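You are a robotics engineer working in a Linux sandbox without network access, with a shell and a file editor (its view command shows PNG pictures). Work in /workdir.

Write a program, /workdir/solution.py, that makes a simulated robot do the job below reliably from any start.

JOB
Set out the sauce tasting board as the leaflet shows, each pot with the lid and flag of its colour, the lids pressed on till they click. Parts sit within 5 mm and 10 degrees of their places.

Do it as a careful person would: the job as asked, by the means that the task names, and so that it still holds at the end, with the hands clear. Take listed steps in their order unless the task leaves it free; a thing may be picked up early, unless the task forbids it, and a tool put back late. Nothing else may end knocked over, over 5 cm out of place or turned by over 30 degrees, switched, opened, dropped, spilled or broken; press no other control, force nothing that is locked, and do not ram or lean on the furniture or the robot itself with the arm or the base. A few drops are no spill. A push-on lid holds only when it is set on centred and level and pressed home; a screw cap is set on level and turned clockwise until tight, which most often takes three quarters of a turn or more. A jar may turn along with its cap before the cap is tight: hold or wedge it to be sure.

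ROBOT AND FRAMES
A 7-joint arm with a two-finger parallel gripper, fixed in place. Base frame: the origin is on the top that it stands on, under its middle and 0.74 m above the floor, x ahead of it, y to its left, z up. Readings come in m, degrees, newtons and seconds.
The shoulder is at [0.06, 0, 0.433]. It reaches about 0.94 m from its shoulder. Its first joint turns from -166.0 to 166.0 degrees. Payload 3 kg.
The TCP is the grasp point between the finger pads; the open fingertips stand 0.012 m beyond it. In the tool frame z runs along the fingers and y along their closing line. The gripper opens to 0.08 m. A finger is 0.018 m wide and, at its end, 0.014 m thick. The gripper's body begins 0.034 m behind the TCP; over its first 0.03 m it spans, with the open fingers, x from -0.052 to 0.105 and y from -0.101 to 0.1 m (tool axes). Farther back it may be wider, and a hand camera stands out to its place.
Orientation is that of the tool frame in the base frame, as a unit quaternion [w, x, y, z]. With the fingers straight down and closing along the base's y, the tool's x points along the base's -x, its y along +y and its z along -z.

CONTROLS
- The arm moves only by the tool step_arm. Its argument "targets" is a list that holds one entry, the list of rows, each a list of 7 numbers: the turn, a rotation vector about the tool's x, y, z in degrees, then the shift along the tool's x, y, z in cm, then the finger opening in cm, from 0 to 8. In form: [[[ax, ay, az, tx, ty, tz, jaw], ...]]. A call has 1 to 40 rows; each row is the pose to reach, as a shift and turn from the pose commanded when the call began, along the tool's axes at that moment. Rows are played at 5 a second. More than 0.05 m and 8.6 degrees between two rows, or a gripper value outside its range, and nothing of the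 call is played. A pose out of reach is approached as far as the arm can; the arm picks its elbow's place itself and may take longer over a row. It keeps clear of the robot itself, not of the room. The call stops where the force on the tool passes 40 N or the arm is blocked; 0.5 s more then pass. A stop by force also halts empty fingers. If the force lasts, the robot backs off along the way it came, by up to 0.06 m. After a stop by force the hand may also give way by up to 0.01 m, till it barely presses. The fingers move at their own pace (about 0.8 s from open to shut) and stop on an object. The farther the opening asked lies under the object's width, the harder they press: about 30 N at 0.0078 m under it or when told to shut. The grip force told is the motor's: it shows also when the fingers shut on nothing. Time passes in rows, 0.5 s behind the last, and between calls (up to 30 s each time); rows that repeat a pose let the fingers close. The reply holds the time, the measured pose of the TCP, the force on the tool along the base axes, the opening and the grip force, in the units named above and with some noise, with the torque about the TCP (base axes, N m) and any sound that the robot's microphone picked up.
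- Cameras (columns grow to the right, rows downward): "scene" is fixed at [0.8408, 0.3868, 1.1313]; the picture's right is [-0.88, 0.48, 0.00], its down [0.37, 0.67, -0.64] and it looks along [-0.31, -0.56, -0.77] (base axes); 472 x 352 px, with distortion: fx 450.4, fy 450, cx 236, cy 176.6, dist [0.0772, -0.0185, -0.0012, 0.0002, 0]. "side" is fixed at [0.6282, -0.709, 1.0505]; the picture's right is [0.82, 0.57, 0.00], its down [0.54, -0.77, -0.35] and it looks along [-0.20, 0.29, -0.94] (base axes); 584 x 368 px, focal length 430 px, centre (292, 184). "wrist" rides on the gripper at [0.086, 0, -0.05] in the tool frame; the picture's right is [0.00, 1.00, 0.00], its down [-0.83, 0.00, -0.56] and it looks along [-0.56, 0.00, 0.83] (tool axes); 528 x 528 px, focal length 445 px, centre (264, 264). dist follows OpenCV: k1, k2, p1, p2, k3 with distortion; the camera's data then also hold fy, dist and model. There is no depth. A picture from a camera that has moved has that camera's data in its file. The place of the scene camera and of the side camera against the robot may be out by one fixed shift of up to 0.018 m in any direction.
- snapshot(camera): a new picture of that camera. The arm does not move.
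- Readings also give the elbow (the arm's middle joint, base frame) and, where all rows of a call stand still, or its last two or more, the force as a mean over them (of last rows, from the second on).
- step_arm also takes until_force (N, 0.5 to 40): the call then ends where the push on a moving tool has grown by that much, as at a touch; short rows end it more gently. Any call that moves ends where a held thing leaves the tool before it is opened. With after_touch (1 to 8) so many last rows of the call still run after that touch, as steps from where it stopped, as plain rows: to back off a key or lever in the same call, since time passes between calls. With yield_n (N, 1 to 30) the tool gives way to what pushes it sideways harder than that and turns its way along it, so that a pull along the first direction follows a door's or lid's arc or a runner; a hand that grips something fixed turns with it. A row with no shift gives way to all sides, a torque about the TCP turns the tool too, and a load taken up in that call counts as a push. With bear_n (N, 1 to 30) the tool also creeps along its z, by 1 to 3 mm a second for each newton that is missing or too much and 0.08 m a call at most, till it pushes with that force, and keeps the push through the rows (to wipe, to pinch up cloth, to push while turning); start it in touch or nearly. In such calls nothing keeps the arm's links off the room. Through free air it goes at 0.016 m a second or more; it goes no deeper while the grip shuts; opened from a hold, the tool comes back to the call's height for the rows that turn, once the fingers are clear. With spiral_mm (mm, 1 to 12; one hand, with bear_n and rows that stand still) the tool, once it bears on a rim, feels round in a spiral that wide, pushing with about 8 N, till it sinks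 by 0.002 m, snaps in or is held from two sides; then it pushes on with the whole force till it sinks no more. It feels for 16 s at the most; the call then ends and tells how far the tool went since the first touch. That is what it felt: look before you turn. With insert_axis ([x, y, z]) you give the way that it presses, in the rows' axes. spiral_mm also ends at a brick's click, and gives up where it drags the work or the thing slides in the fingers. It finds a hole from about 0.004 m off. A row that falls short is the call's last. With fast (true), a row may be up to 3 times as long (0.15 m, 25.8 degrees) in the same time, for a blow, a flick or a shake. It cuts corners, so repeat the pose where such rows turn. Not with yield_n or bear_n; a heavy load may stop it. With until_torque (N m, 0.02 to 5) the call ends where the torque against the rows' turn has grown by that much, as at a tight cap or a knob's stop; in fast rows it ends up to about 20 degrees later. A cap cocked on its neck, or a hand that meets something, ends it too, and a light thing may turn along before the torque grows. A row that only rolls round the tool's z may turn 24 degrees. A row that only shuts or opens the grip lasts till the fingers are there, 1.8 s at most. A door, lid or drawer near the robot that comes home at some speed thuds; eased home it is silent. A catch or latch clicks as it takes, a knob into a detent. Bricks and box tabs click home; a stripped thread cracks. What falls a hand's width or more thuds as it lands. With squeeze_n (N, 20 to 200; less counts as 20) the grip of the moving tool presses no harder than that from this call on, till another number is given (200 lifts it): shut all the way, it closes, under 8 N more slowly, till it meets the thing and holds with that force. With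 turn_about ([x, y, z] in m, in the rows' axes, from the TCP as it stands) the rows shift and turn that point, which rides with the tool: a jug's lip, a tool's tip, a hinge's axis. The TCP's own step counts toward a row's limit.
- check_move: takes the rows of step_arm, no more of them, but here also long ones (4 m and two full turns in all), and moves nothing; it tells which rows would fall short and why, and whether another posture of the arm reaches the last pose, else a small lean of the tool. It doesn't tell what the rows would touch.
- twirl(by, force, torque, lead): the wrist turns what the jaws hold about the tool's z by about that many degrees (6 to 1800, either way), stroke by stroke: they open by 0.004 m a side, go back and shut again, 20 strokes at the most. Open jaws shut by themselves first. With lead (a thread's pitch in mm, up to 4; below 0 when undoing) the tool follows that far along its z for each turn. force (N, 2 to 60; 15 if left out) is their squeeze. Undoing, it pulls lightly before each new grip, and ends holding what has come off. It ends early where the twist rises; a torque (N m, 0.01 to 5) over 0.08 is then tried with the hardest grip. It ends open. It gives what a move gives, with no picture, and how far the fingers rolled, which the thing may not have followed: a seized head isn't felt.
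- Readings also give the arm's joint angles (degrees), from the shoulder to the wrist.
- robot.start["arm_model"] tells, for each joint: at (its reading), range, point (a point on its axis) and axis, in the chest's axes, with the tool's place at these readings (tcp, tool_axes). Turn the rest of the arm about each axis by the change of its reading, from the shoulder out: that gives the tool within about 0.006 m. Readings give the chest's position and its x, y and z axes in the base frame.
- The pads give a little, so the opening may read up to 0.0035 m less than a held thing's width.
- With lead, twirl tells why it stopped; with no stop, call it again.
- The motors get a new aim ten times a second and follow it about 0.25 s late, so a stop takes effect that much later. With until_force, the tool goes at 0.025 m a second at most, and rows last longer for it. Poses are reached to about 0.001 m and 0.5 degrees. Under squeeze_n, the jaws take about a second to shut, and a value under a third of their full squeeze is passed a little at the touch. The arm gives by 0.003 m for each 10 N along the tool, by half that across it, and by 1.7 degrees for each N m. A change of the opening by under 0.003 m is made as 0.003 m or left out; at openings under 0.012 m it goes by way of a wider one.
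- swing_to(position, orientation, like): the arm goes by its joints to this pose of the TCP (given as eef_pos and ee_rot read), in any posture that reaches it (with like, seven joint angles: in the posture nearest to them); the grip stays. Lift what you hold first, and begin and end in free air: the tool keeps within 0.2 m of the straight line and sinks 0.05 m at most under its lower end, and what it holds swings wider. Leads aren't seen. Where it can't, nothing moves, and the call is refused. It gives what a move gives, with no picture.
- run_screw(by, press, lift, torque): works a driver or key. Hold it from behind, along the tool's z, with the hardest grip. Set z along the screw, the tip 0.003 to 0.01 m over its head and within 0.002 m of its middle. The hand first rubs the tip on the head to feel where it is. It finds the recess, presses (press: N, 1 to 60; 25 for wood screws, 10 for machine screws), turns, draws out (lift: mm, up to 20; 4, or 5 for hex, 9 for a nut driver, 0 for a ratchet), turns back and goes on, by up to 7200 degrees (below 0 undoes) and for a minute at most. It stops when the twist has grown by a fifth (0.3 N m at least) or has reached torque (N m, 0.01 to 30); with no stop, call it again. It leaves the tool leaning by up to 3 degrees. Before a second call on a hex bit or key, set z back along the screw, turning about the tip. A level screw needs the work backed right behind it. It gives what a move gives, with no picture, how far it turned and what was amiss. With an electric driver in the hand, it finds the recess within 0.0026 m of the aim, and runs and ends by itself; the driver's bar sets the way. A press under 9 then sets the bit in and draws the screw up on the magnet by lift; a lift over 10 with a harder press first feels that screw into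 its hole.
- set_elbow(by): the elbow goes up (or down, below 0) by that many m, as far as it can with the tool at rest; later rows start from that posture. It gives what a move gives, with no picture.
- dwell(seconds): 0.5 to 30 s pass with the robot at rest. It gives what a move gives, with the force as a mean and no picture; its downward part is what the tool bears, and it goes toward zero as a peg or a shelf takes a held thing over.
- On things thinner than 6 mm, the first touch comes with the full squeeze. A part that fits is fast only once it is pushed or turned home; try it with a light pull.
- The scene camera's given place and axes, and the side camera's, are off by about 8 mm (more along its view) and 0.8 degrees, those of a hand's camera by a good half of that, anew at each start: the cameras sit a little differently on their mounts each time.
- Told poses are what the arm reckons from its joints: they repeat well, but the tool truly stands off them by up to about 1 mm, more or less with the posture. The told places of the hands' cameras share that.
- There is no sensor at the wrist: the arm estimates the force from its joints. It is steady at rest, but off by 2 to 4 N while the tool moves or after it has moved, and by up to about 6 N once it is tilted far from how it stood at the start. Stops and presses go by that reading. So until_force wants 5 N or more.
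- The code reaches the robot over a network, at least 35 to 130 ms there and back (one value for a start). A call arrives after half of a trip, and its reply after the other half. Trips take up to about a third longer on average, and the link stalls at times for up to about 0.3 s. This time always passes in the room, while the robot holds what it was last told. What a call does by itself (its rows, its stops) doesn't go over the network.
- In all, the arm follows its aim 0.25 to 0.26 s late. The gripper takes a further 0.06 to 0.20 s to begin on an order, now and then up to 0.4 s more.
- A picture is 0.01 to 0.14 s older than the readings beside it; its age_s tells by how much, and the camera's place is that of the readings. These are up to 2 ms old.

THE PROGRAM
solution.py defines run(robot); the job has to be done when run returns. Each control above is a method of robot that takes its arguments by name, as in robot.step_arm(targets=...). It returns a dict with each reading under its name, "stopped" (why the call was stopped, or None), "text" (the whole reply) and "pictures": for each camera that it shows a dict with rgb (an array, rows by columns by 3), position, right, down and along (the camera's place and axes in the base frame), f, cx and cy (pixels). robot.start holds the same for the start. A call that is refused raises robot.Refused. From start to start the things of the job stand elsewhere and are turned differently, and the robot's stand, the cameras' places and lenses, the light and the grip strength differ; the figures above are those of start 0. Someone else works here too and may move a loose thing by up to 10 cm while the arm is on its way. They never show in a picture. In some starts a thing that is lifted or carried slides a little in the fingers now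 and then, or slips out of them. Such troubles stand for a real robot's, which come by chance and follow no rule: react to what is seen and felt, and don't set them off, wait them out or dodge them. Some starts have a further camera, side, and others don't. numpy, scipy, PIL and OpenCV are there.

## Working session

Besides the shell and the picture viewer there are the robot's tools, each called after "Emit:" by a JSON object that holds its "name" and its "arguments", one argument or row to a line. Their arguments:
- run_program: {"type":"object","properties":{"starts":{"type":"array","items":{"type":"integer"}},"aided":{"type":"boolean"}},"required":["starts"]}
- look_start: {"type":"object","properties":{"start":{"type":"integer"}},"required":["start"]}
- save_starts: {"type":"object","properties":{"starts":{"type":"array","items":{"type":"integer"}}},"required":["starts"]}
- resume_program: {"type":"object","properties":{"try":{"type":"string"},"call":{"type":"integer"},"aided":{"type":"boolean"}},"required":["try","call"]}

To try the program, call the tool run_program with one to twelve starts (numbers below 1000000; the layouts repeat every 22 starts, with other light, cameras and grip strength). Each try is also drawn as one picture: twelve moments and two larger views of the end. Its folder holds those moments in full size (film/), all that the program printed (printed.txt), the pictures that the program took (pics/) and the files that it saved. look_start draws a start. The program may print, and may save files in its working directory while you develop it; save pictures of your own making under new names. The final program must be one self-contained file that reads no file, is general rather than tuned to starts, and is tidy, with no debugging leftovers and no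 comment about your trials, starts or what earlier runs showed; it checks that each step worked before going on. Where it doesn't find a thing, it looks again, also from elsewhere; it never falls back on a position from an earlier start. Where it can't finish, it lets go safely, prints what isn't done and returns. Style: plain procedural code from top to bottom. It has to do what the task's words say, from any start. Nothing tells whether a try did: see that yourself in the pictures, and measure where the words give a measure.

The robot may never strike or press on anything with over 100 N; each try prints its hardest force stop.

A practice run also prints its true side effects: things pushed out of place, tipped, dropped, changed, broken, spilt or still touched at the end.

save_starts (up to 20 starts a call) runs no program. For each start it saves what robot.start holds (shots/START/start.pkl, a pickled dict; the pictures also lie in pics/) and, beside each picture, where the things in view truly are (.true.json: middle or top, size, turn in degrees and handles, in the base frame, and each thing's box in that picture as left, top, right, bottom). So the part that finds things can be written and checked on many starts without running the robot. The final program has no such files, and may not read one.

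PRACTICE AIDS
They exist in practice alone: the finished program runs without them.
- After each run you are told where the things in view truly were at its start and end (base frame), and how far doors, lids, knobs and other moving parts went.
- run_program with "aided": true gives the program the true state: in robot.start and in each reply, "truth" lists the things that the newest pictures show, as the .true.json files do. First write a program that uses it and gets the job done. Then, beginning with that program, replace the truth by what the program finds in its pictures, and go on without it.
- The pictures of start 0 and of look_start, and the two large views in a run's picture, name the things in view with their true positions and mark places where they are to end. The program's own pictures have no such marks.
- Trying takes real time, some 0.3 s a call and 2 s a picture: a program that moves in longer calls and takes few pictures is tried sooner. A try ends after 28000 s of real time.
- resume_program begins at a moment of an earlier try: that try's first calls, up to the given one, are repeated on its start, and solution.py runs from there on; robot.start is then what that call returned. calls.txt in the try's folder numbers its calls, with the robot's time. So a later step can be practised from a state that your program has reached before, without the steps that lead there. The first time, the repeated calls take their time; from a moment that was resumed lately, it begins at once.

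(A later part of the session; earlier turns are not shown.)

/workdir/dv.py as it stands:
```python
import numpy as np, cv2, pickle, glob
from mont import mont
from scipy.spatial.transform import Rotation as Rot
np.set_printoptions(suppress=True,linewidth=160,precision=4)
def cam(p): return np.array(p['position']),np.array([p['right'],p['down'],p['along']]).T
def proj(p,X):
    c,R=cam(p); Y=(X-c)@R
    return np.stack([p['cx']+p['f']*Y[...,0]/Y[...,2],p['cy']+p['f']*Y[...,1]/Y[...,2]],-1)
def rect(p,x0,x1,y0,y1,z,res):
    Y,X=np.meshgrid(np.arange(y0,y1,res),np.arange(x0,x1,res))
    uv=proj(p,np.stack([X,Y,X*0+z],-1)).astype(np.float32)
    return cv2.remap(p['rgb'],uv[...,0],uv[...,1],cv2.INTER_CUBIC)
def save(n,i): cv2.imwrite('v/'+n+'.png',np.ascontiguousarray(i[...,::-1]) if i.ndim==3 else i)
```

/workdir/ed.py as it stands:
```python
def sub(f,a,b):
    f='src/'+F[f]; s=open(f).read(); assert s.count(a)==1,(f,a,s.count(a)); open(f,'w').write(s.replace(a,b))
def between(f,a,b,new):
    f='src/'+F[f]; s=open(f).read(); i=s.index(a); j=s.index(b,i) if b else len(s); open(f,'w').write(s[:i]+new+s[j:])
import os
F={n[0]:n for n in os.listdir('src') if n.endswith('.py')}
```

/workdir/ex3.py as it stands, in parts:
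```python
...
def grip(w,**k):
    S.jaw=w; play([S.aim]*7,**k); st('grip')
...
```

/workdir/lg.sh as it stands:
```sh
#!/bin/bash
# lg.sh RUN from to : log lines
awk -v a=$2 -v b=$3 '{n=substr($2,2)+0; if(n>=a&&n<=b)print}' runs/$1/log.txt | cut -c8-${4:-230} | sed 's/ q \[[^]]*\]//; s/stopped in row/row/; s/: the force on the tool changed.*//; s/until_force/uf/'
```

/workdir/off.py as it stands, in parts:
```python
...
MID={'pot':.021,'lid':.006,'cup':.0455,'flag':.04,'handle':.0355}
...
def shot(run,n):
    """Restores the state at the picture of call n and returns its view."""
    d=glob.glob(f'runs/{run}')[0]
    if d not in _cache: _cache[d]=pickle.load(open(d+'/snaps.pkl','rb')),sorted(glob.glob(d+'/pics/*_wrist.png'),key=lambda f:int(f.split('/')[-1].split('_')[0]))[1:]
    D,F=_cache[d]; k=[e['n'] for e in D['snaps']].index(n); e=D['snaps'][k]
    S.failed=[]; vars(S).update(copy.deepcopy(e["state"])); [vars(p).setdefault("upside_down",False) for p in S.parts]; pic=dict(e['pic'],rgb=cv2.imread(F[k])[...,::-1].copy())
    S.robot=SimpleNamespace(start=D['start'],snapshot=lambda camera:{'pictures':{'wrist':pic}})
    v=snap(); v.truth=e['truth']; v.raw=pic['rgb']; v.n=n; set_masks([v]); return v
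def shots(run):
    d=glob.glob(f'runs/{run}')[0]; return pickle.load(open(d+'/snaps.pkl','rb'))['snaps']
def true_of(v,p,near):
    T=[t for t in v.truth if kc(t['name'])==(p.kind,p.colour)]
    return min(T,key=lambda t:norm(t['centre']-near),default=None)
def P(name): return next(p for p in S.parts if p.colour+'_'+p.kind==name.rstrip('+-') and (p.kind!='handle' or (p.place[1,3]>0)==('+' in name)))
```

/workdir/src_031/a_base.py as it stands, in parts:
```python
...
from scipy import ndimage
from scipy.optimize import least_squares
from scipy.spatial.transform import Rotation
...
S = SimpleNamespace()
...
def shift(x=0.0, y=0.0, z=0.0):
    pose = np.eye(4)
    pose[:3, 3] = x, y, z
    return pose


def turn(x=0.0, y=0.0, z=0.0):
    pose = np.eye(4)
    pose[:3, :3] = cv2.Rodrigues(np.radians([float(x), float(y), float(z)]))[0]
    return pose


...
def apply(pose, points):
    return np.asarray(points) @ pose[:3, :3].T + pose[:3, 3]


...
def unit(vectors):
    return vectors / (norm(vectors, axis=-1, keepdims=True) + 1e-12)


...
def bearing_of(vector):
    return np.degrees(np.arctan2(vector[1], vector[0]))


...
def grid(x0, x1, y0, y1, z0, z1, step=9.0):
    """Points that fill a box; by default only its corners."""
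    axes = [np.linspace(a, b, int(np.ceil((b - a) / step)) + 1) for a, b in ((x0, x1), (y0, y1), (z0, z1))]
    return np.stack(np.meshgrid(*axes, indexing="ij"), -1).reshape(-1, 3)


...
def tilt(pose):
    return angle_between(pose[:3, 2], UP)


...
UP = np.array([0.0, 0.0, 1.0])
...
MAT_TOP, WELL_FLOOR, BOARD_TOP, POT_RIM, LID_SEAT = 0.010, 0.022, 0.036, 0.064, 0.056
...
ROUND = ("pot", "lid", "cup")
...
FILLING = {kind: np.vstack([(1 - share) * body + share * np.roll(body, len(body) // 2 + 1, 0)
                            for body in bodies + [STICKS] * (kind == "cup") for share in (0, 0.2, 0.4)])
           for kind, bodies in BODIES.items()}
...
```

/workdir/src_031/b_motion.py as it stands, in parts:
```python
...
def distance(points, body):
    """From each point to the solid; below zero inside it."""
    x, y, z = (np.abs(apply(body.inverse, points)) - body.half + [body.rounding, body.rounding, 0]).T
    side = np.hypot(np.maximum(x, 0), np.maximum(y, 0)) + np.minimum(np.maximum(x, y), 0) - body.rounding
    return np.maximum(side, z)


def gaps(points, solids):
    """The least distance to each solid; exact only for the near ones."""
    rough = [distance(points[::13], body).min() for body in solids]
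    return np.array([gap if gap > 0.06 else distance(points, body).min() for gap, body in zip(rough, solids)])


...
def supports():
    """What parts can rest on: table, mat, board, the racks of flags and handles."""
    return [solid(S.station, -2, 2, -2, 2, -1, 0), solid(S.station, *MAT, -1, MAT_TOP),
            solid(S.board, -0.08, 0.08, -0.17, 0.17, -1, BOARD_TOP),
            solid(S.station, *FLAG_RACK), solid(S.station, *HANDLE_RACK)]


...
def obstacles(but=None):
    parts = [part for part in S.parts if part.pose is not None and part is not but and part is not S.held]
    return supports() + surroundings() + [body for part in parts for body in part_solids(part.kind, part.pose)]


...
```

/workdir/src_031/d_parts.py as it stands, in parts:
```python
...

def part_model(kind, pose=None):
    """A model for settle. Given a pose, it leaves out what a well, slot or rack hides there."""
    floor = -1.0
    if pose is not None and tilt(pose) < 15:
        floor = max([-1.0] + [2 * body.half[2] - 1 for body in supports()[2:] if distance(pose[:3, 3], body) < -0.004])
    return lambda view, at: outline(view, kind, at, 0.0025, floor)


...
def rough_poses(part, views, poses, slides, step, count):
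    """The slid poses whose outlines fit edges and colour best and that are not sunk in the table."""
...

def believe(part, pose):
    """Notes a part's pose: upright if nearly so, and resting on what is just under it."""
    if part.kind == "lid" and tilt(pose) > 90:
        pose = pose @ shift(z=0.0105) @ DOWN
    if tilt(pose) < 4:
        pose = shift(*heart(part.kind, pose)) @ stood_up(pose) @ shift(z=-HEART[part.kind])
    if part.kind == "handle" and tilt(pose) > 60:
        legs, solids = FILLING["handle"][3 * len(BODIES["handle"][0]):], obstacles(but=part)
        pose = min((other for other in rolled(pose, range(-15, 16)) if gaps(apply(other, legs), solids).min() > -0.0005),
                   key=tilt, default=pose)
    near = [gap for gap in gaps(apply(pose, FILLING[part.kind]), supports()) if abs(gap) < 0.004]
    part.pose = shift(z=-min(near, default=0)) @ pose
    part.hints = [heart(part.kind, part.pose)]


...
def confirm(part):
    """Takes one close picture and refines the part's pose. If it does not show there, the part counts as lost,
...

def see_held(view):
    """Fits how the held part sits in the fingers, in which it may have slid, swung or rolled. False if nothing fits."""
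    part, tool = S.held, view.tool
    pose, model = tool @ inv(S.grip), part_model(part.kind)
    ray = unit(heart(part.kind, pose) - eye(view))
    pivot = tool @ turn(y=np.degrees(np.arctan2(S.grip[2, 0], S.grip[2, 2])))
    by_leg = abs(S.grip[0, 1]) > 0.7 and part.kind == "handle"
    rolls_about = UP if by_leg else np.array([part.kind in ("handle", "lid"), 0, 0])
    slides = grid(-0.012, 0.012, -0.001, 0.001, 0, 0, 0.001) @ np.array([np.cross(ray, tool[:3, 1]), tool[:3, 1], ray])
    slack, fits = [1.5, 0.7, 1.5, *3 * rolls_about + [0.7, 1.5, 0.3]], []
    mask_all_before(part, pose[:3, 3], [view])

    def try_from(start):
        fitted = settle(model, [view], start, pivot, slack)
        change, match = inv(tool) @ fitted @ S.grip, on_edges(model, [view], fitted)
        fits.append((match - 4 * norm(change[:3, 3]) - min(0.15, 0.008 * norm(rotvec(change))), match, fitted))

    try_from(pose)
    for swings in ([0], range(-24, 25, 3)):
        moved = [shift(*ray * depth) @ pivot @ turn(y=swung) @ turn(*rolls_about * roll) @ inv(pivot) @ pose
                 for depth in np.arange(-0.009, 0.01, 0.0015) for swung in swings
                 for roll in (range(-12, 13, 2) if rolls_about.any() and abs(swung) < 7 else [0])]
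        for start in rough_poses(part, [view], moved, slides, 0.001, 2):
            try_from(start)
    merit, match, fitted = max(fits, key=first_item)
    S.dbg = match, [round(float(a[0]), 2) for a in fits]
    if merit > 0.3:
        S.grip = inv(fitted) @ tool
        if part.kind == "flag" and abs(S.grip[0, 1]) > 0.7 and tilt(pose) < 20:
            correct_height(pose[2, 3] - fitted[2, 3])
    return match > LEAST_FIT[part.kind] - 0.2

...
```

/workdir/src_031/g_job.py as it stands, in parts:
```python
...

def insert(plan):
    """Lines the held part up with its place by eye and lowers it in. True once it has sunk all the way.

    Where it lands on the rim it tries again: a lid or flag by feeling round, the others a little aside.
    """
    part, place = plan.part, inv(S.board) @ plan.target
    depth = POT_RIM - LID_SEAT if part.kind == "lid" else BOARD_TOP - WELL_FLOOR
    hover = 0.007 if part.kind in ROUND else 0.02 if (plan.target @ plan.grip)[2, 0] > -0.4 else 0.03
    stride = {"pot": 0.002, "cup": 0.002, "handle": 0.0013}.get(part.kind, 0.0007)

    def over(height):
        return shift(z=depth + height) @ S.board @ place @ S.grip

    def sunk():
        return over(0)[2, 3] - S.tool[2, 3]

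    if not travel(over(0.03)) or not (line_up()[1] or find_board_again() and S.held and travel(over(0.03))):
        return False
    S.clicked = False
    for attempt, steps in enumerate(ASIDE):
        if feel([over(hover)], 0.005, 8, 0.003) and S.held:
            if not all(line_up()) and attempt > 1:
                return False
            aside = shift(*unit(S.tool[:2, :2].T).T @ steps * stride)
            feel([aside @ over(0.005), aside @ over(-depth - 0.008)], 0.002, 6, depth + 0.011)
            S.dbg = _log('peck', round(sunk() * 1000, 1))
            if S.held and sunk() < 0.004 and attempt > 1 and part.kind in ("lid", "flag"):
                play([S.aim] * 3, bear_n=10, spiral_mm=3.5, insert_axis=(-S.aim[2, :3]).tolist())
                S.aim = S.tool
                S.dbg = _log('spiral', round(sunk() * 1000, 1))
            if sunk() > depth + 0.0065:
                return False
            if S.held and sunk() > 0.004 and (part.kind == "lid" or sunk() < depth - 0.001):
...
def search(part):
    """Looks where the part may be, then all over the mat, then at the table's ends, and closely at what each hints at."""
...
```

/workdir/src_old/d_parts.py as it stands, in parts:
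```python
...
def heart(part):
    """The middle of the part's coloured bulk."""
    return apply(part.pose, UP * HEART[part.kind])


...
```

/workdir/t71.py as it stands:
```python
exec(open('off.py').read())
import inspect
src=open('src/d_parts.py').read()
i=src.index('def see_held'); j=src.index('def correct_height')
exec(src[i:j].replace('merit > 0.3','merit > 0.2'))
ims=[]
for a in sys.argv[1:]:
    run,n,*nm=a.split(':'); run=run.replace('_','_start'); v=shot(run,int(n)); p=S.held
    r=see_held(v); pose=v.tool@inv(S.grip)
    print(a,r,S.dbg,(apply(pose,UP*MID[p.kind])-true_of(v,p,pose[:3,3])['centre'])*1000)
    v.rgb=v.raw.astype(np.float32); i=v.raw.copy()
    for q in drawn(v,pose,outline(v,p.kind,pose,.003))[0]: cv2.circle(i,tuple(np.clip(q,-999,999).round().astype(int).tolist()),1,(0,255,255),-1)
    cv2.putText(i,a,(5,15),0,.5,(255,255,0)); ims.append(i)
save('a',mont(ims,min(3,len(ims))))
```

```bash
cd /workdir && cat > t77.py <<'E'
exec(open('off.py').read())
import re
def cases():
    for f in sorted(glob.glob('runs/0[23][1-8]_*/log.txt')):
        run=f.split('/')[1]
        if run<'021': continue
        sn={e['n']:e for e in shots(run)}; k=None; ns=[]
        for l in open(f):
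            m=re.search(r'PLAN (\S+) (\S+)',l)
            if m: k=m.groups(); ns=[]; ct=None
            m=re.search(r' confirm black\S+ \S+ at \[[^\]]*\] tilt (\d+)',l)
            if m and k and ct is None: ct=int(m.group(1))
            m=re.search(r'#(\d+) +see_held',l)
            if m and k and 'handle' in k[0] and k[1]=='final': ns.append(int(m.group(1)))
            m=re.search(r'(!?)insert black\S+ pecks (\d+)',l)
            if m and ns and abs(sn[ns[0]]['state']['grip'][0,1])>.7 and sn[ns[0]]['truth']: yield run,ns,m.group(1)+m.group(2),ct
def err(v):
    pose=v.tool@inv(S.grip); t=true_of(v,S.held,pose[:3,3]); e=pose[:3,:3].T@(apply(pose,UP*.0355)-t['centre'])*1000
    yaw=(bearing_of(pose[:3,0])-t['yaw' if 'yaw' in t else 'turn']+90)%180-90
    return f"y{e[1]:5.1f} z{e[2]:4.1f} yaw{yaw:5.1f} t{tilt(pose):2.0f}/{t['tilt']}"
if __name__=='__main__':
  for run,ns,res,ct in cases():
    v=shot(run,ns[0]); a=err(v); see_held(v); b=err(v); g=S.grip; s1=S.dbg[1]
    v=shot(run,ns[1]); S.grip=g; see_held(v)
    print(run[1:3],run[9:],ns[0],res,ct,'|',a,'|',b,'|',err(v),s1)
E
timeout 560 python3 -u t77.py
```

```text
24 0 587 !14 82 | y  3.2 z-0.1 yaw 89.8 t 0/6 | y  2.1 z 0.2 yaw 89.4 t 1/6 | y  1.9 z-1.0 yaw 88.8 t 1/6 [0.54, 0.49, 0.26, 0.17, -0.14]
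24 0 682 !14 87 | y  0.6 z-0.5 yaw 88.4 t 0/0 | y  0.3 z-0.3 yaw 87.8 t 1/0 | y  1.3 z 0.4 yaw 88.1 t 0/1 [0.56, 0.24, 0.24, 0.25, 0.06]
24 0 753 2 88 | y  0.4 z-0.8 yaw 89.9 t 0/1 | y -0.7 z-0.3 yaw 89.3 t 1/1 | y -0.6 z-0.1 yaw 89.1 t 0/0 [0.53, 0.51, 0.37, -0.12, 0.3]
24 11 480 4 82 | y  3.2 z-0.4 yaw-89.9 t 0/5 | y  3.5 z-0.7 yaw 89.2 t 0/5 | y  3.6 z-1.2 yaw 88.9 t 0/5 [0.53, 0.42, 0.41, 0.23, 0.41]
24 11 545 2 87 | y  4.9 z 6.1 yaw-87.8 t 1/2 | y  4.0 z 5.1 yaw-89.0 t 1/2 | y -4.7 z 1.8 yaw 88.0 t 1/2 [0.42, 0.29, 0.31, -0.03, -0.06]
24 13 444 1 88 | y  1.2 z 0.3 yaw 88.4 t 0/1 | y -1.5 z 1.3 yaw 88.9 t 1/1 | y -1.5 z 1.7 yaw 89.7 t 0/1 [0.54, 0.58, 0.57, 0.55, -0.04]
24 13 507 1 88 | y  0.5 z-0.2 yaw 89.6 t 0/0 | y  0.6 z 0.2 yaw 89.9 t 0/0 | y  0.9 z 0.9 yaw-89.7 t 0/0 [0.61, 0.55, -0.03, 0.47, -0.04]
24 19 465 10 87 | y  1.1 z 0.2 yaw-88.3 t 0/0 | y -0.3 z 0.3 yaw-88.4 t 0/0 | y -0.5 z 0.6 yaw-88.6 t 0/1 [0.6, 0.47, 0.47, 0.54, 0.51]
24 6 449 1 88 | y  0.5 z 1.2 yaw-88.9 t 0/0 | y -0.1 z 1.2 yaw-89.6 t 0/0 | y -0.9 z 0.8 yaw 89.5 t 0/0 [0.61, 0.59, 0.53, 0.27, 0.29]
27 220 453 !12 88 | y  2.2 z 0.2 yaw-88.4 t 0/1 | y  1.9 z 1.1 yaw-87.8 t 0/1 | y  3.0 z 1.9 yaw-88.0 t 0/1 [0.62, 0.3, 0.31, 0.03, 0.3]
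27 220 520 1 87 | y  0.2 z 0.5 yaw-89.9 t 0/0 | y  1.0 z 0.6 yaw-88.9 t 0/0 | y  1.0 z 1.6 yaw-88.9 t 0/0 [0.52, 0.46, 0.47, 0.41, 0.41]
28 50 377 !14 82 | y  5.0 z 1.1 yaw 88.1 t 0/5 | y  3.6 z 1.8 yaw 87.6 t 1/5 | y  3.2 z 1.7 yaw 87.4 t 0/6 [0.56, -0.08, 0.27, -0.14, -0.17]
28 50 469 !14 88 | y  1.6 z 0.4 yaw 87.2 t 0/1 | y  1.9 z 0.5 yaw 87.2 t 1/1 | y  2.7 z 0.8 yaw 87.2 t 0/1 [0.61, 0.4, 0.4, -0.01, 0.22]
28 50 583 !14 87 | y  2.3 z 2.5 yaw 86.9 t 0/1 | y  3.2 z 1.9 yaw 87.0 t 1/1 | y  3.7 z 1.7 yaw 87.2 t 1/0 [0.57, 0.39, 0.34, 0.05, 0.04]
28 50 666 1 82 | y  3.5 z 0.9 yaw 89.0 t 0/5 | y  3.7 z 0.4 yaw 88.7 t 0/5 | y  3.8 z-0.2 yaw 88.6 t 0/5 [0.59, -0.01, 0.18, -0.18, -0.06]
28 50 752 2 88 | y  0.4 z 0.9 yaw-89.3 t 0/1 | y  0.0 z 2.1 yaw-89.4 t 0/1 | y  0.1 z 2.0 yaw-89.4 t 0/1 [0.52, 0.3, 0.33, -0.11, -0.05]
31 401 640 !14 83 | y  4.0 z 1.2 yaw-87.1 t 0/4 | y  3.3 z 1.9 yaw-87.2 t 1/4 | y  3.1 z 1.0 yaw-87.1 t 0/4 [0.44, 0.4, 0.38, 0.18, -0.08]
31 401 726 1 83 | y  2.2 z 0.3 yaw 89.0 t 0/5 | y  2.3 z 0.3 yaw 88.7 t 0/5 | y  1.7 z 0.2 yaw 89.2 t 0/4 [0.53, -0.09, -0.07, -0.12, -0.09]
31 403 477 !14 82 | y  2.8 z 1.7 yaw 89.6 t 0/5 | y  2.0 z 1.4 yaw 89.9 t 0/5 | y  1.4 z 1.0 yaw-89.5 t 0/5 [0.55, -0.17, -0.03, -0.09, -0.02]
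31 403 573 1 87 | y  0.2 z 1.5 yaw 89.9 t 0/0 | y -0.0 z 1.0 yaw-89.8 t 0/0 | y  0.3 z 1.1 yaw-89.9 t 0/0 [0.51, -0.04, 0.02, -0.09, -0.12]
31 405 534 !14 82 | y  3.3 z 1.2 yaw 89.9 t 0/5 | y  0.4 z-0.1 yaw 87.1 t 1/5 | y  0.1 z-0.3 yaw 87.4 t 0/5 [0.53, 0.56, 0.28, 0.53, -0.16]
31 405 604 1 34 | y  0.8 z 0.8 yaw 89.9 t 0/1 | y  0.5 z 0.7 yaw-89.8 t 0/1 | y  0.7 z 1.0 yaw-89.8 t 0/1 [0.48, 0.01, 0.44, -0.11, -0.03]
31 407 690 !14 82 | y  3.8 z 1.2 yaw 89.8 t 0/6 | y -3.0 z 1.1 yaw 85.2 t 0/6 | y -3.7 z 0.1 yaw 82.7 t 6/5 [0.52, 0.49, 0.55, 0.44, 0.44]
31 407 782 !14 88 | y  2.6 z 0.7 yaw-87.5 t 0/1 | y -2.5 z 2.0 yaw-81.5 t 1/1 | y -2.7 z 2.5 yaw-81.9 t 0/0 [0.44, 0.29, 0.52, 0.19, 0.13]
31 407 877 1 87 | y  0.4 z 1.0 yaw 89.1 t 0/0 | y -0.0 z 1.7 yaw 89.3 t 0/0 | y  0.4 z 1.8 yaw 89.2 t 0/0 [0.49, 0.49, 0.48, 0.48, 0.47]
31 408 786 !14 87 | y  1.4 z 0.2 yaw 88.5 t 0/1 | y -3.2 z 0.5 yaw 85.7 t 1/1 | y -3.0 z 0.8 yaw 86.4 t 0/0 [0.45, 0.47, 0.52, -0.07, -0.06]
31 409 508 !13 85 | y  1.9 z 0.1 yaw-88.3 t 0/1 | y -3.2 z 1.6 yaw-82.3 t 0/1 | y -3.6 z 1.6 yaw-83.8 t 0/1 [0.51, 0.39, 0.54, 0.39, 0.52]
31 409 579 !14 87 | y  0.2 z 2.5 yaw 89.9 t 0/0 | y  1.9 z 2.1 yaw 89.9 t 1/0 | y -2.0 z 1.2 yaw-88.3 t 0/1 [0.53, 0.38, 0.42, 0.4, 0.45]
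31 409 697 6 87 | y  3.1 z 0.0 yaw-86.6 t 0/1 | y  1.1 z-0.2 yaw-85.4 t 0/1 | y  1.6 z 0.1 yaw-85.9 t 0/1 [0.54, 0.56, 0.34, 0.54, 0.54]
31 411 455 !14 87 | y -0.2 z 4.0 yaw 89.1 t 0/1 | y -9.2 z 2.5 yaw 80.2 t 0/1 | y -5.5 z 2.5 yaw 81.1 t 1/1 [0.41, 0.44, 0.45, 0.19, 0.41]
31 411 546 !14 88 | y  3.6 z 1.2 yaw 85.9 t 0/1 | y  1.8 z 0.9 yaw 86.6 t 0/1 | y  2.6 z 0.5 yaw 86.8 t 0/2 [0.58, 0.48, 0.56, 0.56, 0.53]
```

```bash
cd /workdir && cat > e1.py <<'E'
exec(open('ed.py').read())
sub('d','''    by_leg = abs(S.grip[0, 1]) > 0.7 and part.kind == "handle"
    rolls_about = UP if by_leg else np.array([part.kind in ("handle", "lid"), 0, 0])
    slides = grid(-0.012, 0.012, -0.001, 0.001, 0, 0, 0.001) @ np.array([np.cross(ray, tool[:3, 1]), tool[:3, 1], ray])
    slack, fits = [1.5, 0.7, 1.5, *3 * rolls_about + [0.7, 1.5, 0.3]], []
''','''    rolls = part.kind in ("handle", "lid") and not held_by_leg()
    slides = grid(-0.012, 0.012, -0.001, 0.001, 0, 0, 0.001) @ np.array([np.cross(ray, tool[:3, 1]), tool[:3, 1], ray])
    slack, fits = [0.05, 0.7, 1.5, 0.7, 0.05, 0.05] if held_by_leg() else [1.5, 0.7, 1.5, 0.7 + 3 * rolls, 1.5, 0.3], []
''')
sub('d','''    for swings in ([0], range(-24, 25, 3)):
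        moved = [shift(*ray * depth) @ pivot @ turn(y=swung) @ turn(*rolls_about * roll) @ inv(pivot) @ pose
                 for depth in np.arange(-0.009, 0.01, 0.0015) for swung in swings
                 for roll in (range(-12, 13, 2) if rolls_about.any() and abs(swung) < 7 else [0])]
        for start in rough_poses(part, [view], moved, slides, 0.001, 2):
''','''    for swings in ([0], range(-24, 25, 3)):
        moved = [shift(*ray * depth) @ pivot @ turn(y=swung) @ turn(x=roll) @ inv(pivot) @ pose
                 for depth in np.arange(-0.009, 0.01, 0.0015) for swung in swings
                 for roll in (range(-12, 13, 2) if rolls and abs(swung) < 7 else [0])]
        for start in rough_poses(part, [view], [pose] if held_by_leg() else moved, slides, 0.001, 2):
''')
sub('d','''def see_held(view):''','''def held_by_leg():
    """Whether a handle is held so. Its other leg is then out of sight, and a picture tells little of depth and turn."""
    return S.held.kind == "handle" and abs(S.grip[0, 1]) > 0.7


def see_held(view):''')
E
python3 e1.py; python3 - <<'E'
s=open('t77.py').read()
s=s.replace("+90)%180-90",")%180-90").replace('''return f"y{e[1]:5.1f}''','''leg=e[1]+np.sign(S.grip[0,3])*40*np.radians(yaw)
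    return f"leg{leg:5.1f} x{e[0]:4.1f}''').replace("for run,ns,res,ct in cases():","for run,ns,res,ct in cases():\n    if ct in(82,83): continue").replace("err(v),s1)","err(v),max(s1))")
open('t77.py','w').write(s)
E
timeout 560 python3 -u t77.py
```

```text
24 0 682 !14 87 | leg -0.5 x 0.5 z-0.5 yaw -1.6 t 0/0 | leg -0.5 x 0.3 z 0.2 yaw -1.6 t 0/0 | leg -0.0 x-1.4 z 0.4 yaw -1.1 t 0/1 0.55
24 0 753 2 88 | leg  0.4 x-0.8 z-0.8 yaw -0.1 t 0/1 | leg  0.4 x-1.1 z-0.1 yaw -0.1 t 0/1 | leg  1.0 x-0.2 z 0.3 yaw -0.2 t 0/0 0.5
24 11 545 2 87 | leg  3.3 x-0.5 z 6.1 yaw  2.2 t 1/2 | leg  2.5 x-1.1 z 1.8 yaw  2.2 t 1/2 | leg  2.6 x-0.5 z 0.0 yaw  2.3 t 1/2 0.52
24 13 444 1 88 | leg  2.3 x-0.4 z 0.3 yaw -1.6 t 0/1 | leg  2.3 x-0.1 z 0.9 yaw -1.6 t 0/1 | leg  1.4 x-0.3 z 1.2 yaw -0.8 t 0/1 0.56
24 13 507 1 88 | leg  0.2 x 1.0 z-0.2 yaw -0.4 t 0/0 | leg  0.2 x 1.3 z 0.2 yaw -0.4 t 0/0 | leg  0.8 x 1.1 z 0.8 yaw -0.3 t 0/0 0.61
24 19 465 10 87 | leg  2.3 x 0.4 z 0.2 yaw  1.7 t 0/0 | leg  2.5 x 0.3 z 0.2 yaw  1.7 t 0/0 | leg  2.7 x 0.3 z 0.6 yaw  1.8 t 1/1 0.56
24 6 449 1 88 | leg -0.2 x 0.3 z 1.2 yaw  1.1 t 0/0 | leg -0.2 x 0.2 z 1.1 yaw  1.1 t 1/0 | leg  0.2 x 0.2 z 0.6 yaw  0.6 t 0/0 0.61
27 220 453 !12 88 | leg  3.3 x-0.1 z 0.2 yaw  1.6 t 0/1 | leg  3.3 x 0.2 z 1.0 yaw  1.6 t 0/1 | leg  3.9 x 0.8 z 1.8 yaw  1.3 t 0/1 0.62
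27 220 520 1 87 | leg  0.1 x-0.5 z 0.5 yaw  0.1 t 0/0 | leg -0.1 x-0.1 z-0.1 yaw  0.1 t 0/0 | leg -0.2 x 0.4 z 1.3 yaw  0.1 t 0/0 0.58
28 50 469 !14 88 | leg -0.4 x-0.7 z 0.4 yaw -2.8 t 0/1 | leg -0.4 x-0.7 z 0.5 yaw -2.8 t 1/1 | leg -0.1 x-0.1 z 0.6 yaw -2.8 t 0/1 0.61
28 50 583 !14 87 | leg  0.1 x-0.3 z 2.5 yaw -3.1 t 0/1 | leg -0.2 x-0.2 z 1.4 yaw -3.1 t 0/1 | leg -0.6 x 0.1 z 0.1 yaw -3.1 t 0/0 0.57
28 50 752 2 88 | leg -0.1 x-0.1 z 0.9 yaw  0.7 t 0/1 | leg -0.1 x-0.1 z 2.2 yaw  0.7 t 0/1 | leg -0.1 x 0.2 z 2.1 yaw  0.7 t 0/1 0.53
31 403 573 1 87 | leg  0.1 x 0.5 z 1.5 yaw -0.1 t 0/0 | leg -0.1 x 0.6 z 0.9 yaw -0.1 t 0/0 | leg  0.3 x 0.5 z 1.1 yaw -0.2 t 0/0 0.52
31 405 604 1 34 | leg  0.8 x-0.4 z 0.8 yaw -0.1 t 0/1 | leg  0.8 x-0.3 z 0.7 yaw -0.1 t 0/1 | leg  1.3 x 0.1 z 1.1 yaw -0.1 t 0/1 0.48
31 407 782 !14 88 | leg  4.3 x 0.4 z 0.7 yaw  2.5 t 0/1 | leg  4.8 x 0.5 z 2.7 yaw  2.5 t 0/1 | leg  4.5 x-0.3 z 3.4 yaw  2.2 t 0/0 0.57
31 407 877 1 87 | leg  1.0 x 0.2 z 1.0 yaw -0.9 t 0/0 | leg  1.0 x 0.3 z 1.9 yaw -0.9 t 0/0 | leg  1.7 x-0.3 z 2.1 yaw -1.0 t 0/0 0.48
31 408 786 !14 87 | leg  2.4 x 0.8 z 0.2 yaw -1.5 t 0/1 | leg  2.7 x 0.1 z 1.6 yaw -1.5 t 0/1 | leg  2.3 x-0.6 z 1.8 yaw -0.9 t 0/0 0.5
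31 409 508 !13 85 | leg  3.1 x 0.1 z 0.1 yaw  1.7 t 0/1 | leg  3.5 x 0.1 z 1.0 yaw  1.7 t 1/1 | leg  2.8 x 1.0 z 0.9 yaw  1.7 t 1/1 0.64
31 409 579 !14 87 | leg  0.1 x-0.3 z 2.5 yaw -0.1 t 0/0 | leg -0.2 x-0.1 z 0.5 yaw -0.1 t 0/0 | leg -0.1 x 1.0 z 0.8 yaw -0.1 t 1/1 0.65
31 409 697 6 87 | leg  0.8 x 0.9 z 0.0 yaw  3.4 t 0/1 | leg  0.7 x 1.1 z-0.4 yaw  3.4 t 1/1 | leg  1.4 x 1.4 z-0.1 yaw  3.1 t 1/1 0.55
31 411 455 !14 87 | leg  0.4 x 0.3 z 4.0 yaw -0.9 t 0/1 | leg -0.3 x 0.3 z 0.8 yaw -0.9 t 0/1 | leg  0.2 x 0.6 z 1.3 yaw -0.9 t 1/1 0.53
31 411 546 !14 88 | leg  0.7 x-0.1 z 1.2 yaw -4.1 t 0/1 | leg  0.7 x 0.0 z 0.7 yaw -4.1 t 1/1 | leg  1.5 x 0.9 z 0.3 yaw -3.7 t 1/2 0.56
```

```bash
cd /workdir && python3 t71.py 027_220:453 031_407:782 031_408:786 031_409:508 028_50:583 031_411:546 >/dev/null
```

```text
(no output)
```

View /workdir/v/a.png

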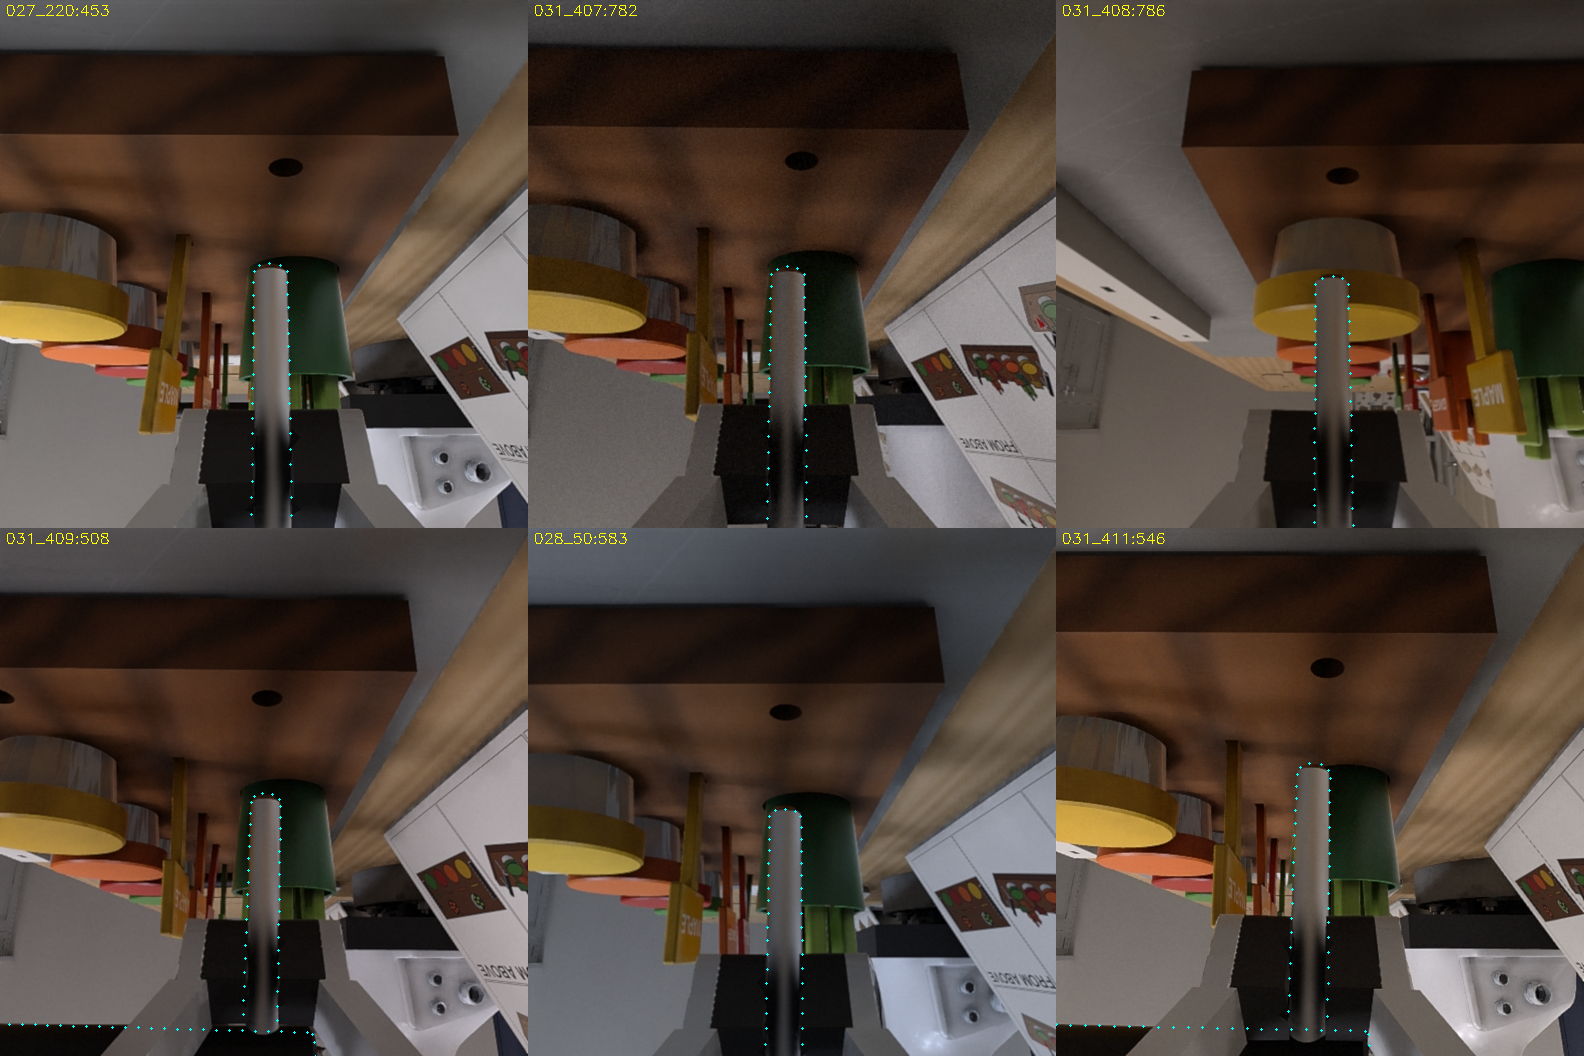

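```bash
cd /workdir && for a in "027_start220 453" "031_start407 782" "031_start408 786" "031_start409 508" "028_start50 583" "031_start411 546" "031_start403 573" "027_start220 520"; do set -- $a; echo $a; ./lg.sh $1 $(($2-8)) $(($2-2)) 135 | grep -E "confirm|'uf': 5|squeeze|step_ 6 " ; done
```

```text
027_start220 453
#446  confirm black_handle- 0.08 at [432 -151 18] tilt 88 err [0.1 0.6 1.8] ttilt 87 moved [-0.0 -1.3 0.5]  
#448  . step_ 12 {'uf': 5} [443.8 -112.6 25.3] F [3 1 0] w21.0 STOP row 11: the fo
#449  . step_ 7 {'squeeze_n': 60} [442.9 -112.1 25.2] F [3 0 -1] w7.0  
#450  . step_ 6  [443.0 -112.8 65.0] F [3 1 -1] w7.0  
031_start407 782
#775  confirm black_handle- 0.02 at [408 197 18] tilt 88 err [0.3 -0.1 2.0] ttilt 87 moved [-0.6 0.7 0.8]  
#777  . step_ 12 {'uf': 5} [396.4 236.0 25.3] F [-2 0 -1] w20.8 STOP row 12: the 
#778  . step_ 7 {'squeeze_n': 60} [396.5 236.1 25.3] F [-2 1 -1] w7.0  
#779  . step_ 6  [396.2 235.9 65.3] F [-2 -2 -1] w7.0  
031_start408 786
#779  confirm black_handle- 0.02 at [445 -87 17] tilt 87 err [0.1 0.6 1.1] ttilt 87 moved [0.2 -0.6 0.0]  
#781  . step_ 12 {'uf': 5} [456.2 -126.9 25.4] F [2 2 -0] w21.1 STOP row 11: the 
#782  . step_ 7 {'squeeze_n': 60} [455.6 -127.7 25.2] F [2 2 -1] w7.0  
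#783  . step_ 6  [455.1 -126.6 65.0] F [2 1 -2] w7.0  
031_start409 508
#501  confirm black_handle- 0.01 at [299 -96 28] tilt 85 err [-0.0 0.8 1.1] ttilt 85 moved [0.3 0.6 0.2]  
#503  . step_ 12 {'uf': 5} [261.6 -86.6 45.4] F [-2 -0 -0] w21.4 STOP row 11: th
#504  . step_ 7 {'squeeze_n': 60} [261.6 -86.6 45.4] F [-2 -0 -1] w7.0  
#505  . step_ 6  [261.1 -87.0 85.3] F [-2 1 -2] w7.0  
028_start50 583
#576  confirm black_handle- 0.02 at [421 -41 18] tilt 87 err [-4.4 0.5 1.7] ttilt 87 moved [-3.0 0.4 0.2]  
#578  . step_ 11 {'uf': 5} [380.2 -34.8 25.8] F [2 -3 4] w21.0 STOP row 6: the for
#579  . step_ 7 {'squeeze_n': 60} [379.9 -35.0 25.8] F [2 -3 4] w6.9  
#580  . step_ 6  [379.7 -35.2 65.7] F [2 -3 2] w6.6  
031_start411 546
#539  confirm black_handle- 0.16 at [436 -150 17] tilt 88 err [0.1 1.3 0.9] ttilt 87 moved [-0.3 -0.8 0.2]  
#541  . step_ 12 {'uf': 5} [448.4 -109.0 25.2] F [-0 -1 1] w20.7 STOP row 9: the 
#542  . step_ 7 {'squeeze_n': 60} [448.6 -109.9 25.3] F [-0 -0 1] w6.9  
#543  . step_ 6  [447.5 -109.2 65.3] F [-0 -0 -0] w6.9  
031_start403 573
#566  confirm black_handle+ 0.16 at [440 -128 16] tilt 87 err [1.3 1.8 0.1] ttilt 87 moved [0.5 -0.1 0.4]  
#568  . step_ 11 {'uf': 5} [451.9 -87.7 24.8] F [2 3 -1] w20.5 STOP row 9: the for
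#569  . step_ 7 {'squeeze_n': 60} [451.2 -87.1 24.7] F [3 2 -2] w7.2  
#570  . step_ 6  [451.1 -87.2 64.6] F [0 -1 -2] w7.2  
027_start220 520
#513  confirm black_handle- 0.05 at [441 -34 16] tilt 87 err [-0.6 0.5 -0.2] ttilt 87 moved [-0.8 0.7 0.0]  
#515  . step_ 12 {'uf': 5} [481.0 -21.9 24.8] F [0 -0 -1] w21.1 STOP row 10: the fo
#516  . step_ 7 {'squeeze_n': 60} [480.8 -21.7 24.8] F [0 -0 -1] w7.0  
#517  . step_ 6  [480.8 -21.3 64.3] F [0 0 -2] w7.0  
```

```bash
cd /workdir && grep -n "^def supports" -A22 src/a_base.py | cut -d- -f2-; grep -n "^def distance" -A12 src/a_base.py | cut -d- -f2-; cat > e1.py <<'E'
exec(open('ed.py').read())
sub('a','import least_squares','import least_squares, linprog')
sub('d','''def believe(part, pose):''','''def at_rest(kind, pose):
    """The pose of a lying flag or handle, tipped a little so that it lies as low as it can on what is under it."""
    points = apply(pose, FILLING[kind])
    middle, plan_view = points.mean(0), points * [1, 1, 0] - 0.5 * UP
    floor = np.max([np.where(distance(plan_view, body) < -0.002, top_of(body), -1) for body in supports()], axis=0)
    lowest = linprog(UP, (middle - points) * [1, 1, 0] - UP, points[:, 2] - floor, bounds=(-0.15, 0.15))
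    if not lowest.success or abs(lowest.x[2]) > 0.007:
        return pose
    return shift(*middle + lowest.x * UP) @ turn(*np.degrees(np.cross(lowest.x, UP))) @ shift(*-middle) @ pose


def believe(part, pose):''')
sub('d','''    near = [gap for gap in gaps(apply(pose, FILLING[part.kind]), supports()) if abs(gap) < 0.004]
''','''    if part.kind not in ROUND and abs(tilt(pose) - 90) < 30:
        pose = at_rest(part.kind, pose)
    near = [gap for gap in gaps(apply(pose, FILLING[part.kind]), supports()) if abs(gap) < 0.004]
''')
sub('d','[2 * body.half[2] - 1 for body','[top_of(body) for body')
sub('d','''def part_model(''','''def top_of(support):
    return 2 * support.half[2] - 1


def part_model(''')
sub('g','''            aside = shift(*unit(S.tool[:2, :2].T).T @ steps * stride)
''','''            aside = stepped_aside(steps)
''')
sub('g','''    stride = {"pot": 0.002, "cup": 0.002, "handle": 0.0013}.get(part.kind, 0.0007)
''','')
sub('g','''def insert(plan):''','''def stepped_aside(steps):
    """The move of the held part by so many strides. A handle held by one leg takes the first with its other leg alone."""
    strides = unit(S.tool[:2, :2].T).T * {"pot": 0.002, "cup": 0.002, "handle": 0.0013}.get(S.held.kind, 0.0007)
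    if held_by_leg():
        leg = S.tool[:2, 3]
        return shift(*leg + strides[:, 0] * steps[1]) @ turn(z=1.8 * steps[0]) @ shift(*-leg)
    return shift(*strides @ steps)


def insert(plan):''')
E
python3 e1.py; cat > t78.py <<'E'
exec(open('off.py').read())
import re
out=[]
for f in sorted(glob.glob('runs/031_*/log.txt')+glob.glob('runs/02[78]_*/log.txt')):
    run=f.split('/')[1]
    for l in open(f):
        m=re.search(r'#(\d+) +(!?)confirm (\S+(?:handle.|flag)) .* ttilt (\d+)',l)
        if m and int(m.group(4))>55:
            v=shot(run,int(m.group(1))); p=P(m.group(3))
            if p.pose is None: continue
            def e(): t=true_of(v,p,p.pose[:3,3]); return f"{1000*(apply(p.pose,UP*MID[p.kind])[2]-t['centre'][2]):.1f}/{tilt(p.pose)-t['tilt']:.0f}"
            a=e(); believe(p,p.pose); b=e(); p.doubted=None; r=confirm(p)
            out.append(f"{p.kind[0]}{m.group(4)} {a}>{b}>{e() if r else 'X'}{m.group(2)}")
print(' | '.join(sorted(out)))
E
timeout 560 python3 -u t78.py
```

```text
f120 0.1/1>0.1/1>-0.2/0 | f121 0.9/1>0.9/1>0.6/1 | f61 0.0/-0>-1.1/2>X | f69 0.8/-0>-0.3/2>-0.3/2 | f90 0.0/0>0.0/0>0.0/0 | f90 0.0/0>0.0/0>0.0/0 | f90 0.1/-0>0.0/0>0.0/0 | f90 0.3/-0>0.0/0>0.0/0 | f90 0.4/0>0.0/-0>0.0/-0 | f90 0.5/-1>0.0/0>0.0/0 | f90 0.6/-1>0.0/0>0.0/0 | f90 0.6/0>0.0/-0>0.0/0 | f90 0.9/-0>0.0/0>0.0/0 | f90 0.9/0>0.0/-0>0.0/0 | f90 1.0/1>0.0/-0>0.0/0 | f90 1.0/2>-0.1/-0>-0.1/-0 | f90 1.1/-1>0.0/0>0.0/0 | f90 1.1/1>0.0/-0>0.0/0 | f90 1.2/-1>0.0/0>0.0/0 | f90 1.2/-1>0.0/0>0.0/0 | f90 1.4/-0>0.0/0>0.0/0 | f90 1.4/1>0.0/-0>0.0/0 | f90 1.5/-2>0.1/0>0.1/-0 | f90 1.9/0>0.0/-0>0.0/-0 | f90 18.8/-21>18.8/-21>X! | f90 2.0/-3>0.0/0>0.0/-0 | f90 2.0/1>0.0/-0>0.0/0 | f90 2.1/1>0.0/-0>0.0/0 | f90 2.2/-3>-0.2/0>-0.2/-0 | f90 2.2/2>0.0/-0>0.0/-0 | f90 25.1/31>25.1/31>X!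 | f90 25.9/32>25.9/32>X! | f90 5.3/-0>0.0/0>0.0/0 | f90 5.4/0>0.0/-0>0.0/-0 | f90 6.2/-1>0.0/0>0.0/0! | f90 6.8/0>0.0/-0>0.0/0 | f90 6.9/0>0.0/-0>0.0/-0 | f90 7.1/1>7.1/1>X! | f90 7.4/-3>7.4/-3>7.3/-3 | f90 7.4/-3>7.4/-3>7.4/-3 | h108 -3.2/-6>-3.9/-8>X! | h108 -5.4/-4>-4.0/-8>X | h117 -1.0/-3>-0.4/-13>X | h122 -3.1/-8>-3.0/-18>X | h123 -2.1/-6>-3.2/-12>-3.5/-12 | h123 -3.0/-10>-2.8/-19>X | h123 25.4/-123>25.4/-123>X! | h125 -1.7/-5>-3.2/-13>X | h125 -2.0/-6>-3.1/-13>X! | h62 -0.1/0>-0.4/0>-0.4/0 | h85 -1.2/-3>-5.3/-16>X | h85 -2.1/2>3.3/5>2.0/4 | h85 -2.6/-6>-4.1/-14>X! | h85 -7.3/-5>-7.3/-5>X! | h85 1.0/1>-1.6/-2>-1.6/-2 | h85 1.4/-1>0.4/0>0.8/5 | h85 10.1/34>12.7/25>X! | h87 -0.0/1>-0.4/0>-0.4/0 | h87 -0.1/1>-0.4/0>-0.4/0 | h87 -0.2/0>-0.4/0>-0.4/0 | h87 -0.4/0>-2.0/-5>-1.1/-5 | h87 0.0/-0>-0.4/0>-0.4/0 | h87 0.1/-0>-0.4/0>-0.4/0 | h87 0.1/1>-0.4/0>-0.4/0 | h87 0.1/1>-0.4/0>-0.4/0 | h87 0.2/1>-0.4/0>-0.4/0 | h87 0.2/1>-0.6/-9>-0.7/-11 | h87 0.7/1>-0.4/0>-0.4/0 | h87 0.7/1>-0.4/0>-0.4/0 | h87 0.7/1>-0.4/0>X! | h87 0.8/1>-0.4/0>-0.4/0 | h87 0.8/2>-0.4/0>-0.4/0 | h87 1.2/2>-0.4/0>-0.4/0 | h87 1.2/2>-0.4/0>-0.4/0 | h87 1.3/2>-0.4/0>-0.4/0 | h87 1.6/3>-0.4/0>-0.4/0 | h87 10.8/12>-0.4/0>-0.4/0! | h87 10.8/12>-0.4/0>-0.4/0! | h87 10.9/11>-0.4/0>-0.4/0! | h87 12.9/15>-0.4/0>-0.4/0 | h87 13.4/18>-0.4/0>-0.4/0! | h87 16.3/-8>16.3/-8>X! | h87 16.8/-31>16.8/-31>X! | h87 17.8/39>6.9/15>-0.4/0! | h87 2.0/-4>1.8/-8>-0.1/-8 | h87 2.1/3>-0.4/0>-0.4/0 | h87 2.1/3>-0.4/0>-0.4/0 | h87 2.3/3>0.1/-0>-0.4/0 | h87 2.4/-4>0.3/-0>1.6/-8 | h87 2.5/3>-0.4/0>-0.4/0 | h87 2.6/-5>-0.4/0>-0.4/0! | h87 2.7/-4>-0.4/0>-0.4/0! | h87 2.7/-5>-0.4/0>-0.4/0 | h87 2.7/11>1.0/3>0.5/-1 | h87 2.9/-4>-0.4/0>-0.4/0 | h87 2.9/-5>-0.4/0>-0.4/0 | h87 2.9/3>-0.4/0>-0.4/0 | h87 3.0/-4>-0.4/0>-0.4/0 | h87 3.0/-5>-0.4/0>-0.4/0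 | h87 3.0/-5>-0.4/0>-0.4/0 | h87 3.0/-5>-0.4/0>-0.4/0! | h87 3.1/-5>-0.4/0>-0.4/0 | h87 3.2/-5>-0.4/0>-0.4/0 | h87 3.3/-4>-0.4/0>-0.4/0 | h87 3.9/-4>-0.4/0>-0.4/0 | h87 4.0/-4>-0.4/0>-0.4/0 | h87 4.2/-5>-0.4/0>-0.4/0 | h87 4.4/-5>-0.4/0>-0.4/0 | h87 4.4/9>-0.4/0>-0.4/0 | h87 6.0/-10>0.7/-2>-0.4/0! | h87 6.4/2>-0.4/0>X!
```

```bash
cd /workdir; cat > e1.py <<'E'
exec(open('ed.py').read())
between('d','def at_rest','def believe','''def at_rest(part, pose):
    """A lying flag's or handle's pose, tipped so that it lies as low as it can, if there is only level ground under it."""
    points, centre = apply(pose, FILLING[part.kind]), heart(part.kind, pose)
    below, levers = points * [1, 1, 0] - 0.5 * UP, (points - centre) * [1, 1, 0] + UP
    floor = np.max([np.where(distance(below, body) < -0.002, top_of(body), -1) for body in supports()], axis=0)
    lowest = linprog(levers.mean(0), -levers, points[:, 2] - floor, bounds=(-0.3, 0.3))
    if np.ptp(floor) > 1.1 * MAT_TOP or not lowest.success or abs(lowest.x[2]) > 0.009:
        return pose
    tipped = shift(*centre + lowest.x * UP) @ turn(*np.degrees(np.cross(lowest.x, UP))) @ shift(*-centre) @ pose
    return tipped if gaps(apply(tipped, FILLING[part.kind]), obstacles(but=part)).min() > -0.003 else pose


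''')
between('d','    if part.kind == "handle" and tilt(pose) > 60:','    near = [gap','''    if part.kind not in ROUND and abs(tilt(pose) - 90) < 35:
        pose = at_rest(part, at_rest(part, pose))
''')
E
python3 e1.py; sed -n '/^def believe/,/^def swap/p' src/d_parts.py; sed -i "s/^print(' | '.join(sorted(out)))/good=[o for o in out if re.search(r'>-?0\\\\.[0-4]\\/-?0!?\$',o)]; print(len(good),' | '.join(sorted(o for o in out if o not in good)))/" t78.py; timeout 560 python3 -u t78.py
```

```text
def believe(part, pose):
    """Notes a part's pose: upright if nearly so, and resting on what is just under it."""
    if part.kind == "lid" and tilt(pose) > 90:
        pose = pose @ shift(z=0.0105) @ DOWN
    if tilt(pose) < 4:
        pose = shift(*heart(part.kind, pose)) @ stood_up(pose) @ shift(z=-HEART[part.kind])
    if part.kind not in ROUND and abs(tilt(pose) - 90) < 35:
        pose = at_rest(part, at_rest(part, pose))
    near = [gap for gap in gaps(apply(pose, FILLING[part.kind]), supports()) if abs(gap) < 0.004]
    part.pose = shift(z=-min(near, default=0)) @ pose
    part.hints = [heart(part.kind, part.pose)]


def swap_places(part):
82 f121 0.9/1>0.9/1>0.6/1 | f69 0.8/-0>0.8/-0>1.2/-0 | f90 18.8/-21>18.8/-21>X! | h108 -3.2/-6>-3.2/-6>X! | h108 -5.4/-4>-5.4/-4>X | h117 -1.0/-3>-1.0/-3>-1.0/-3 | h122 -3.1/-8>-3.1/-8>-3.0/-7 | h123 -2.1/-6>-2.0/-6>-1.9/-6 | h123 -3.0/-10>-2.7/-10>X | h123 25.4/-123>25.4/-123>X! | h125 -1.7/-5>-1.7/-5>X | h125 -2.0/-6>-2.0/-6>X! | h85 -1.2/-3>-1.2/-3>-0.9/-3 | h85 -2.1/2>-2.1/2>-2.1/2 | h85 -2.6/-6>-2.0/-6>X! | h85 -7.3/-5>-7.3/-5>X! | h85 1.0/1>1.0/1>1.1/0 | h85 1.4/-1>1.4/-1>0.8/-1 | h85 10.1/34>10.1/34>X! | h87 -0.4/0>-2.0/-5>-1.0/-5 | h87 0.7/1>-0.4/0>X! | h87 16.3/-8>16.3/-8>X! | h87 16.8/-31>16.8/-31>X! | h87 17.8/39>17.8/39>X!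 | h87 2.0/-4>-0.1/-1>-0.1/-1 | h87 2.4/-4>0.1/-0>-0.1/-1 | h87 2.7/11>2.7/11>2.7/11 | h87 6.0/-10>6.0/-10>X! | h87 6.4/2>-0.4/0>X!
```

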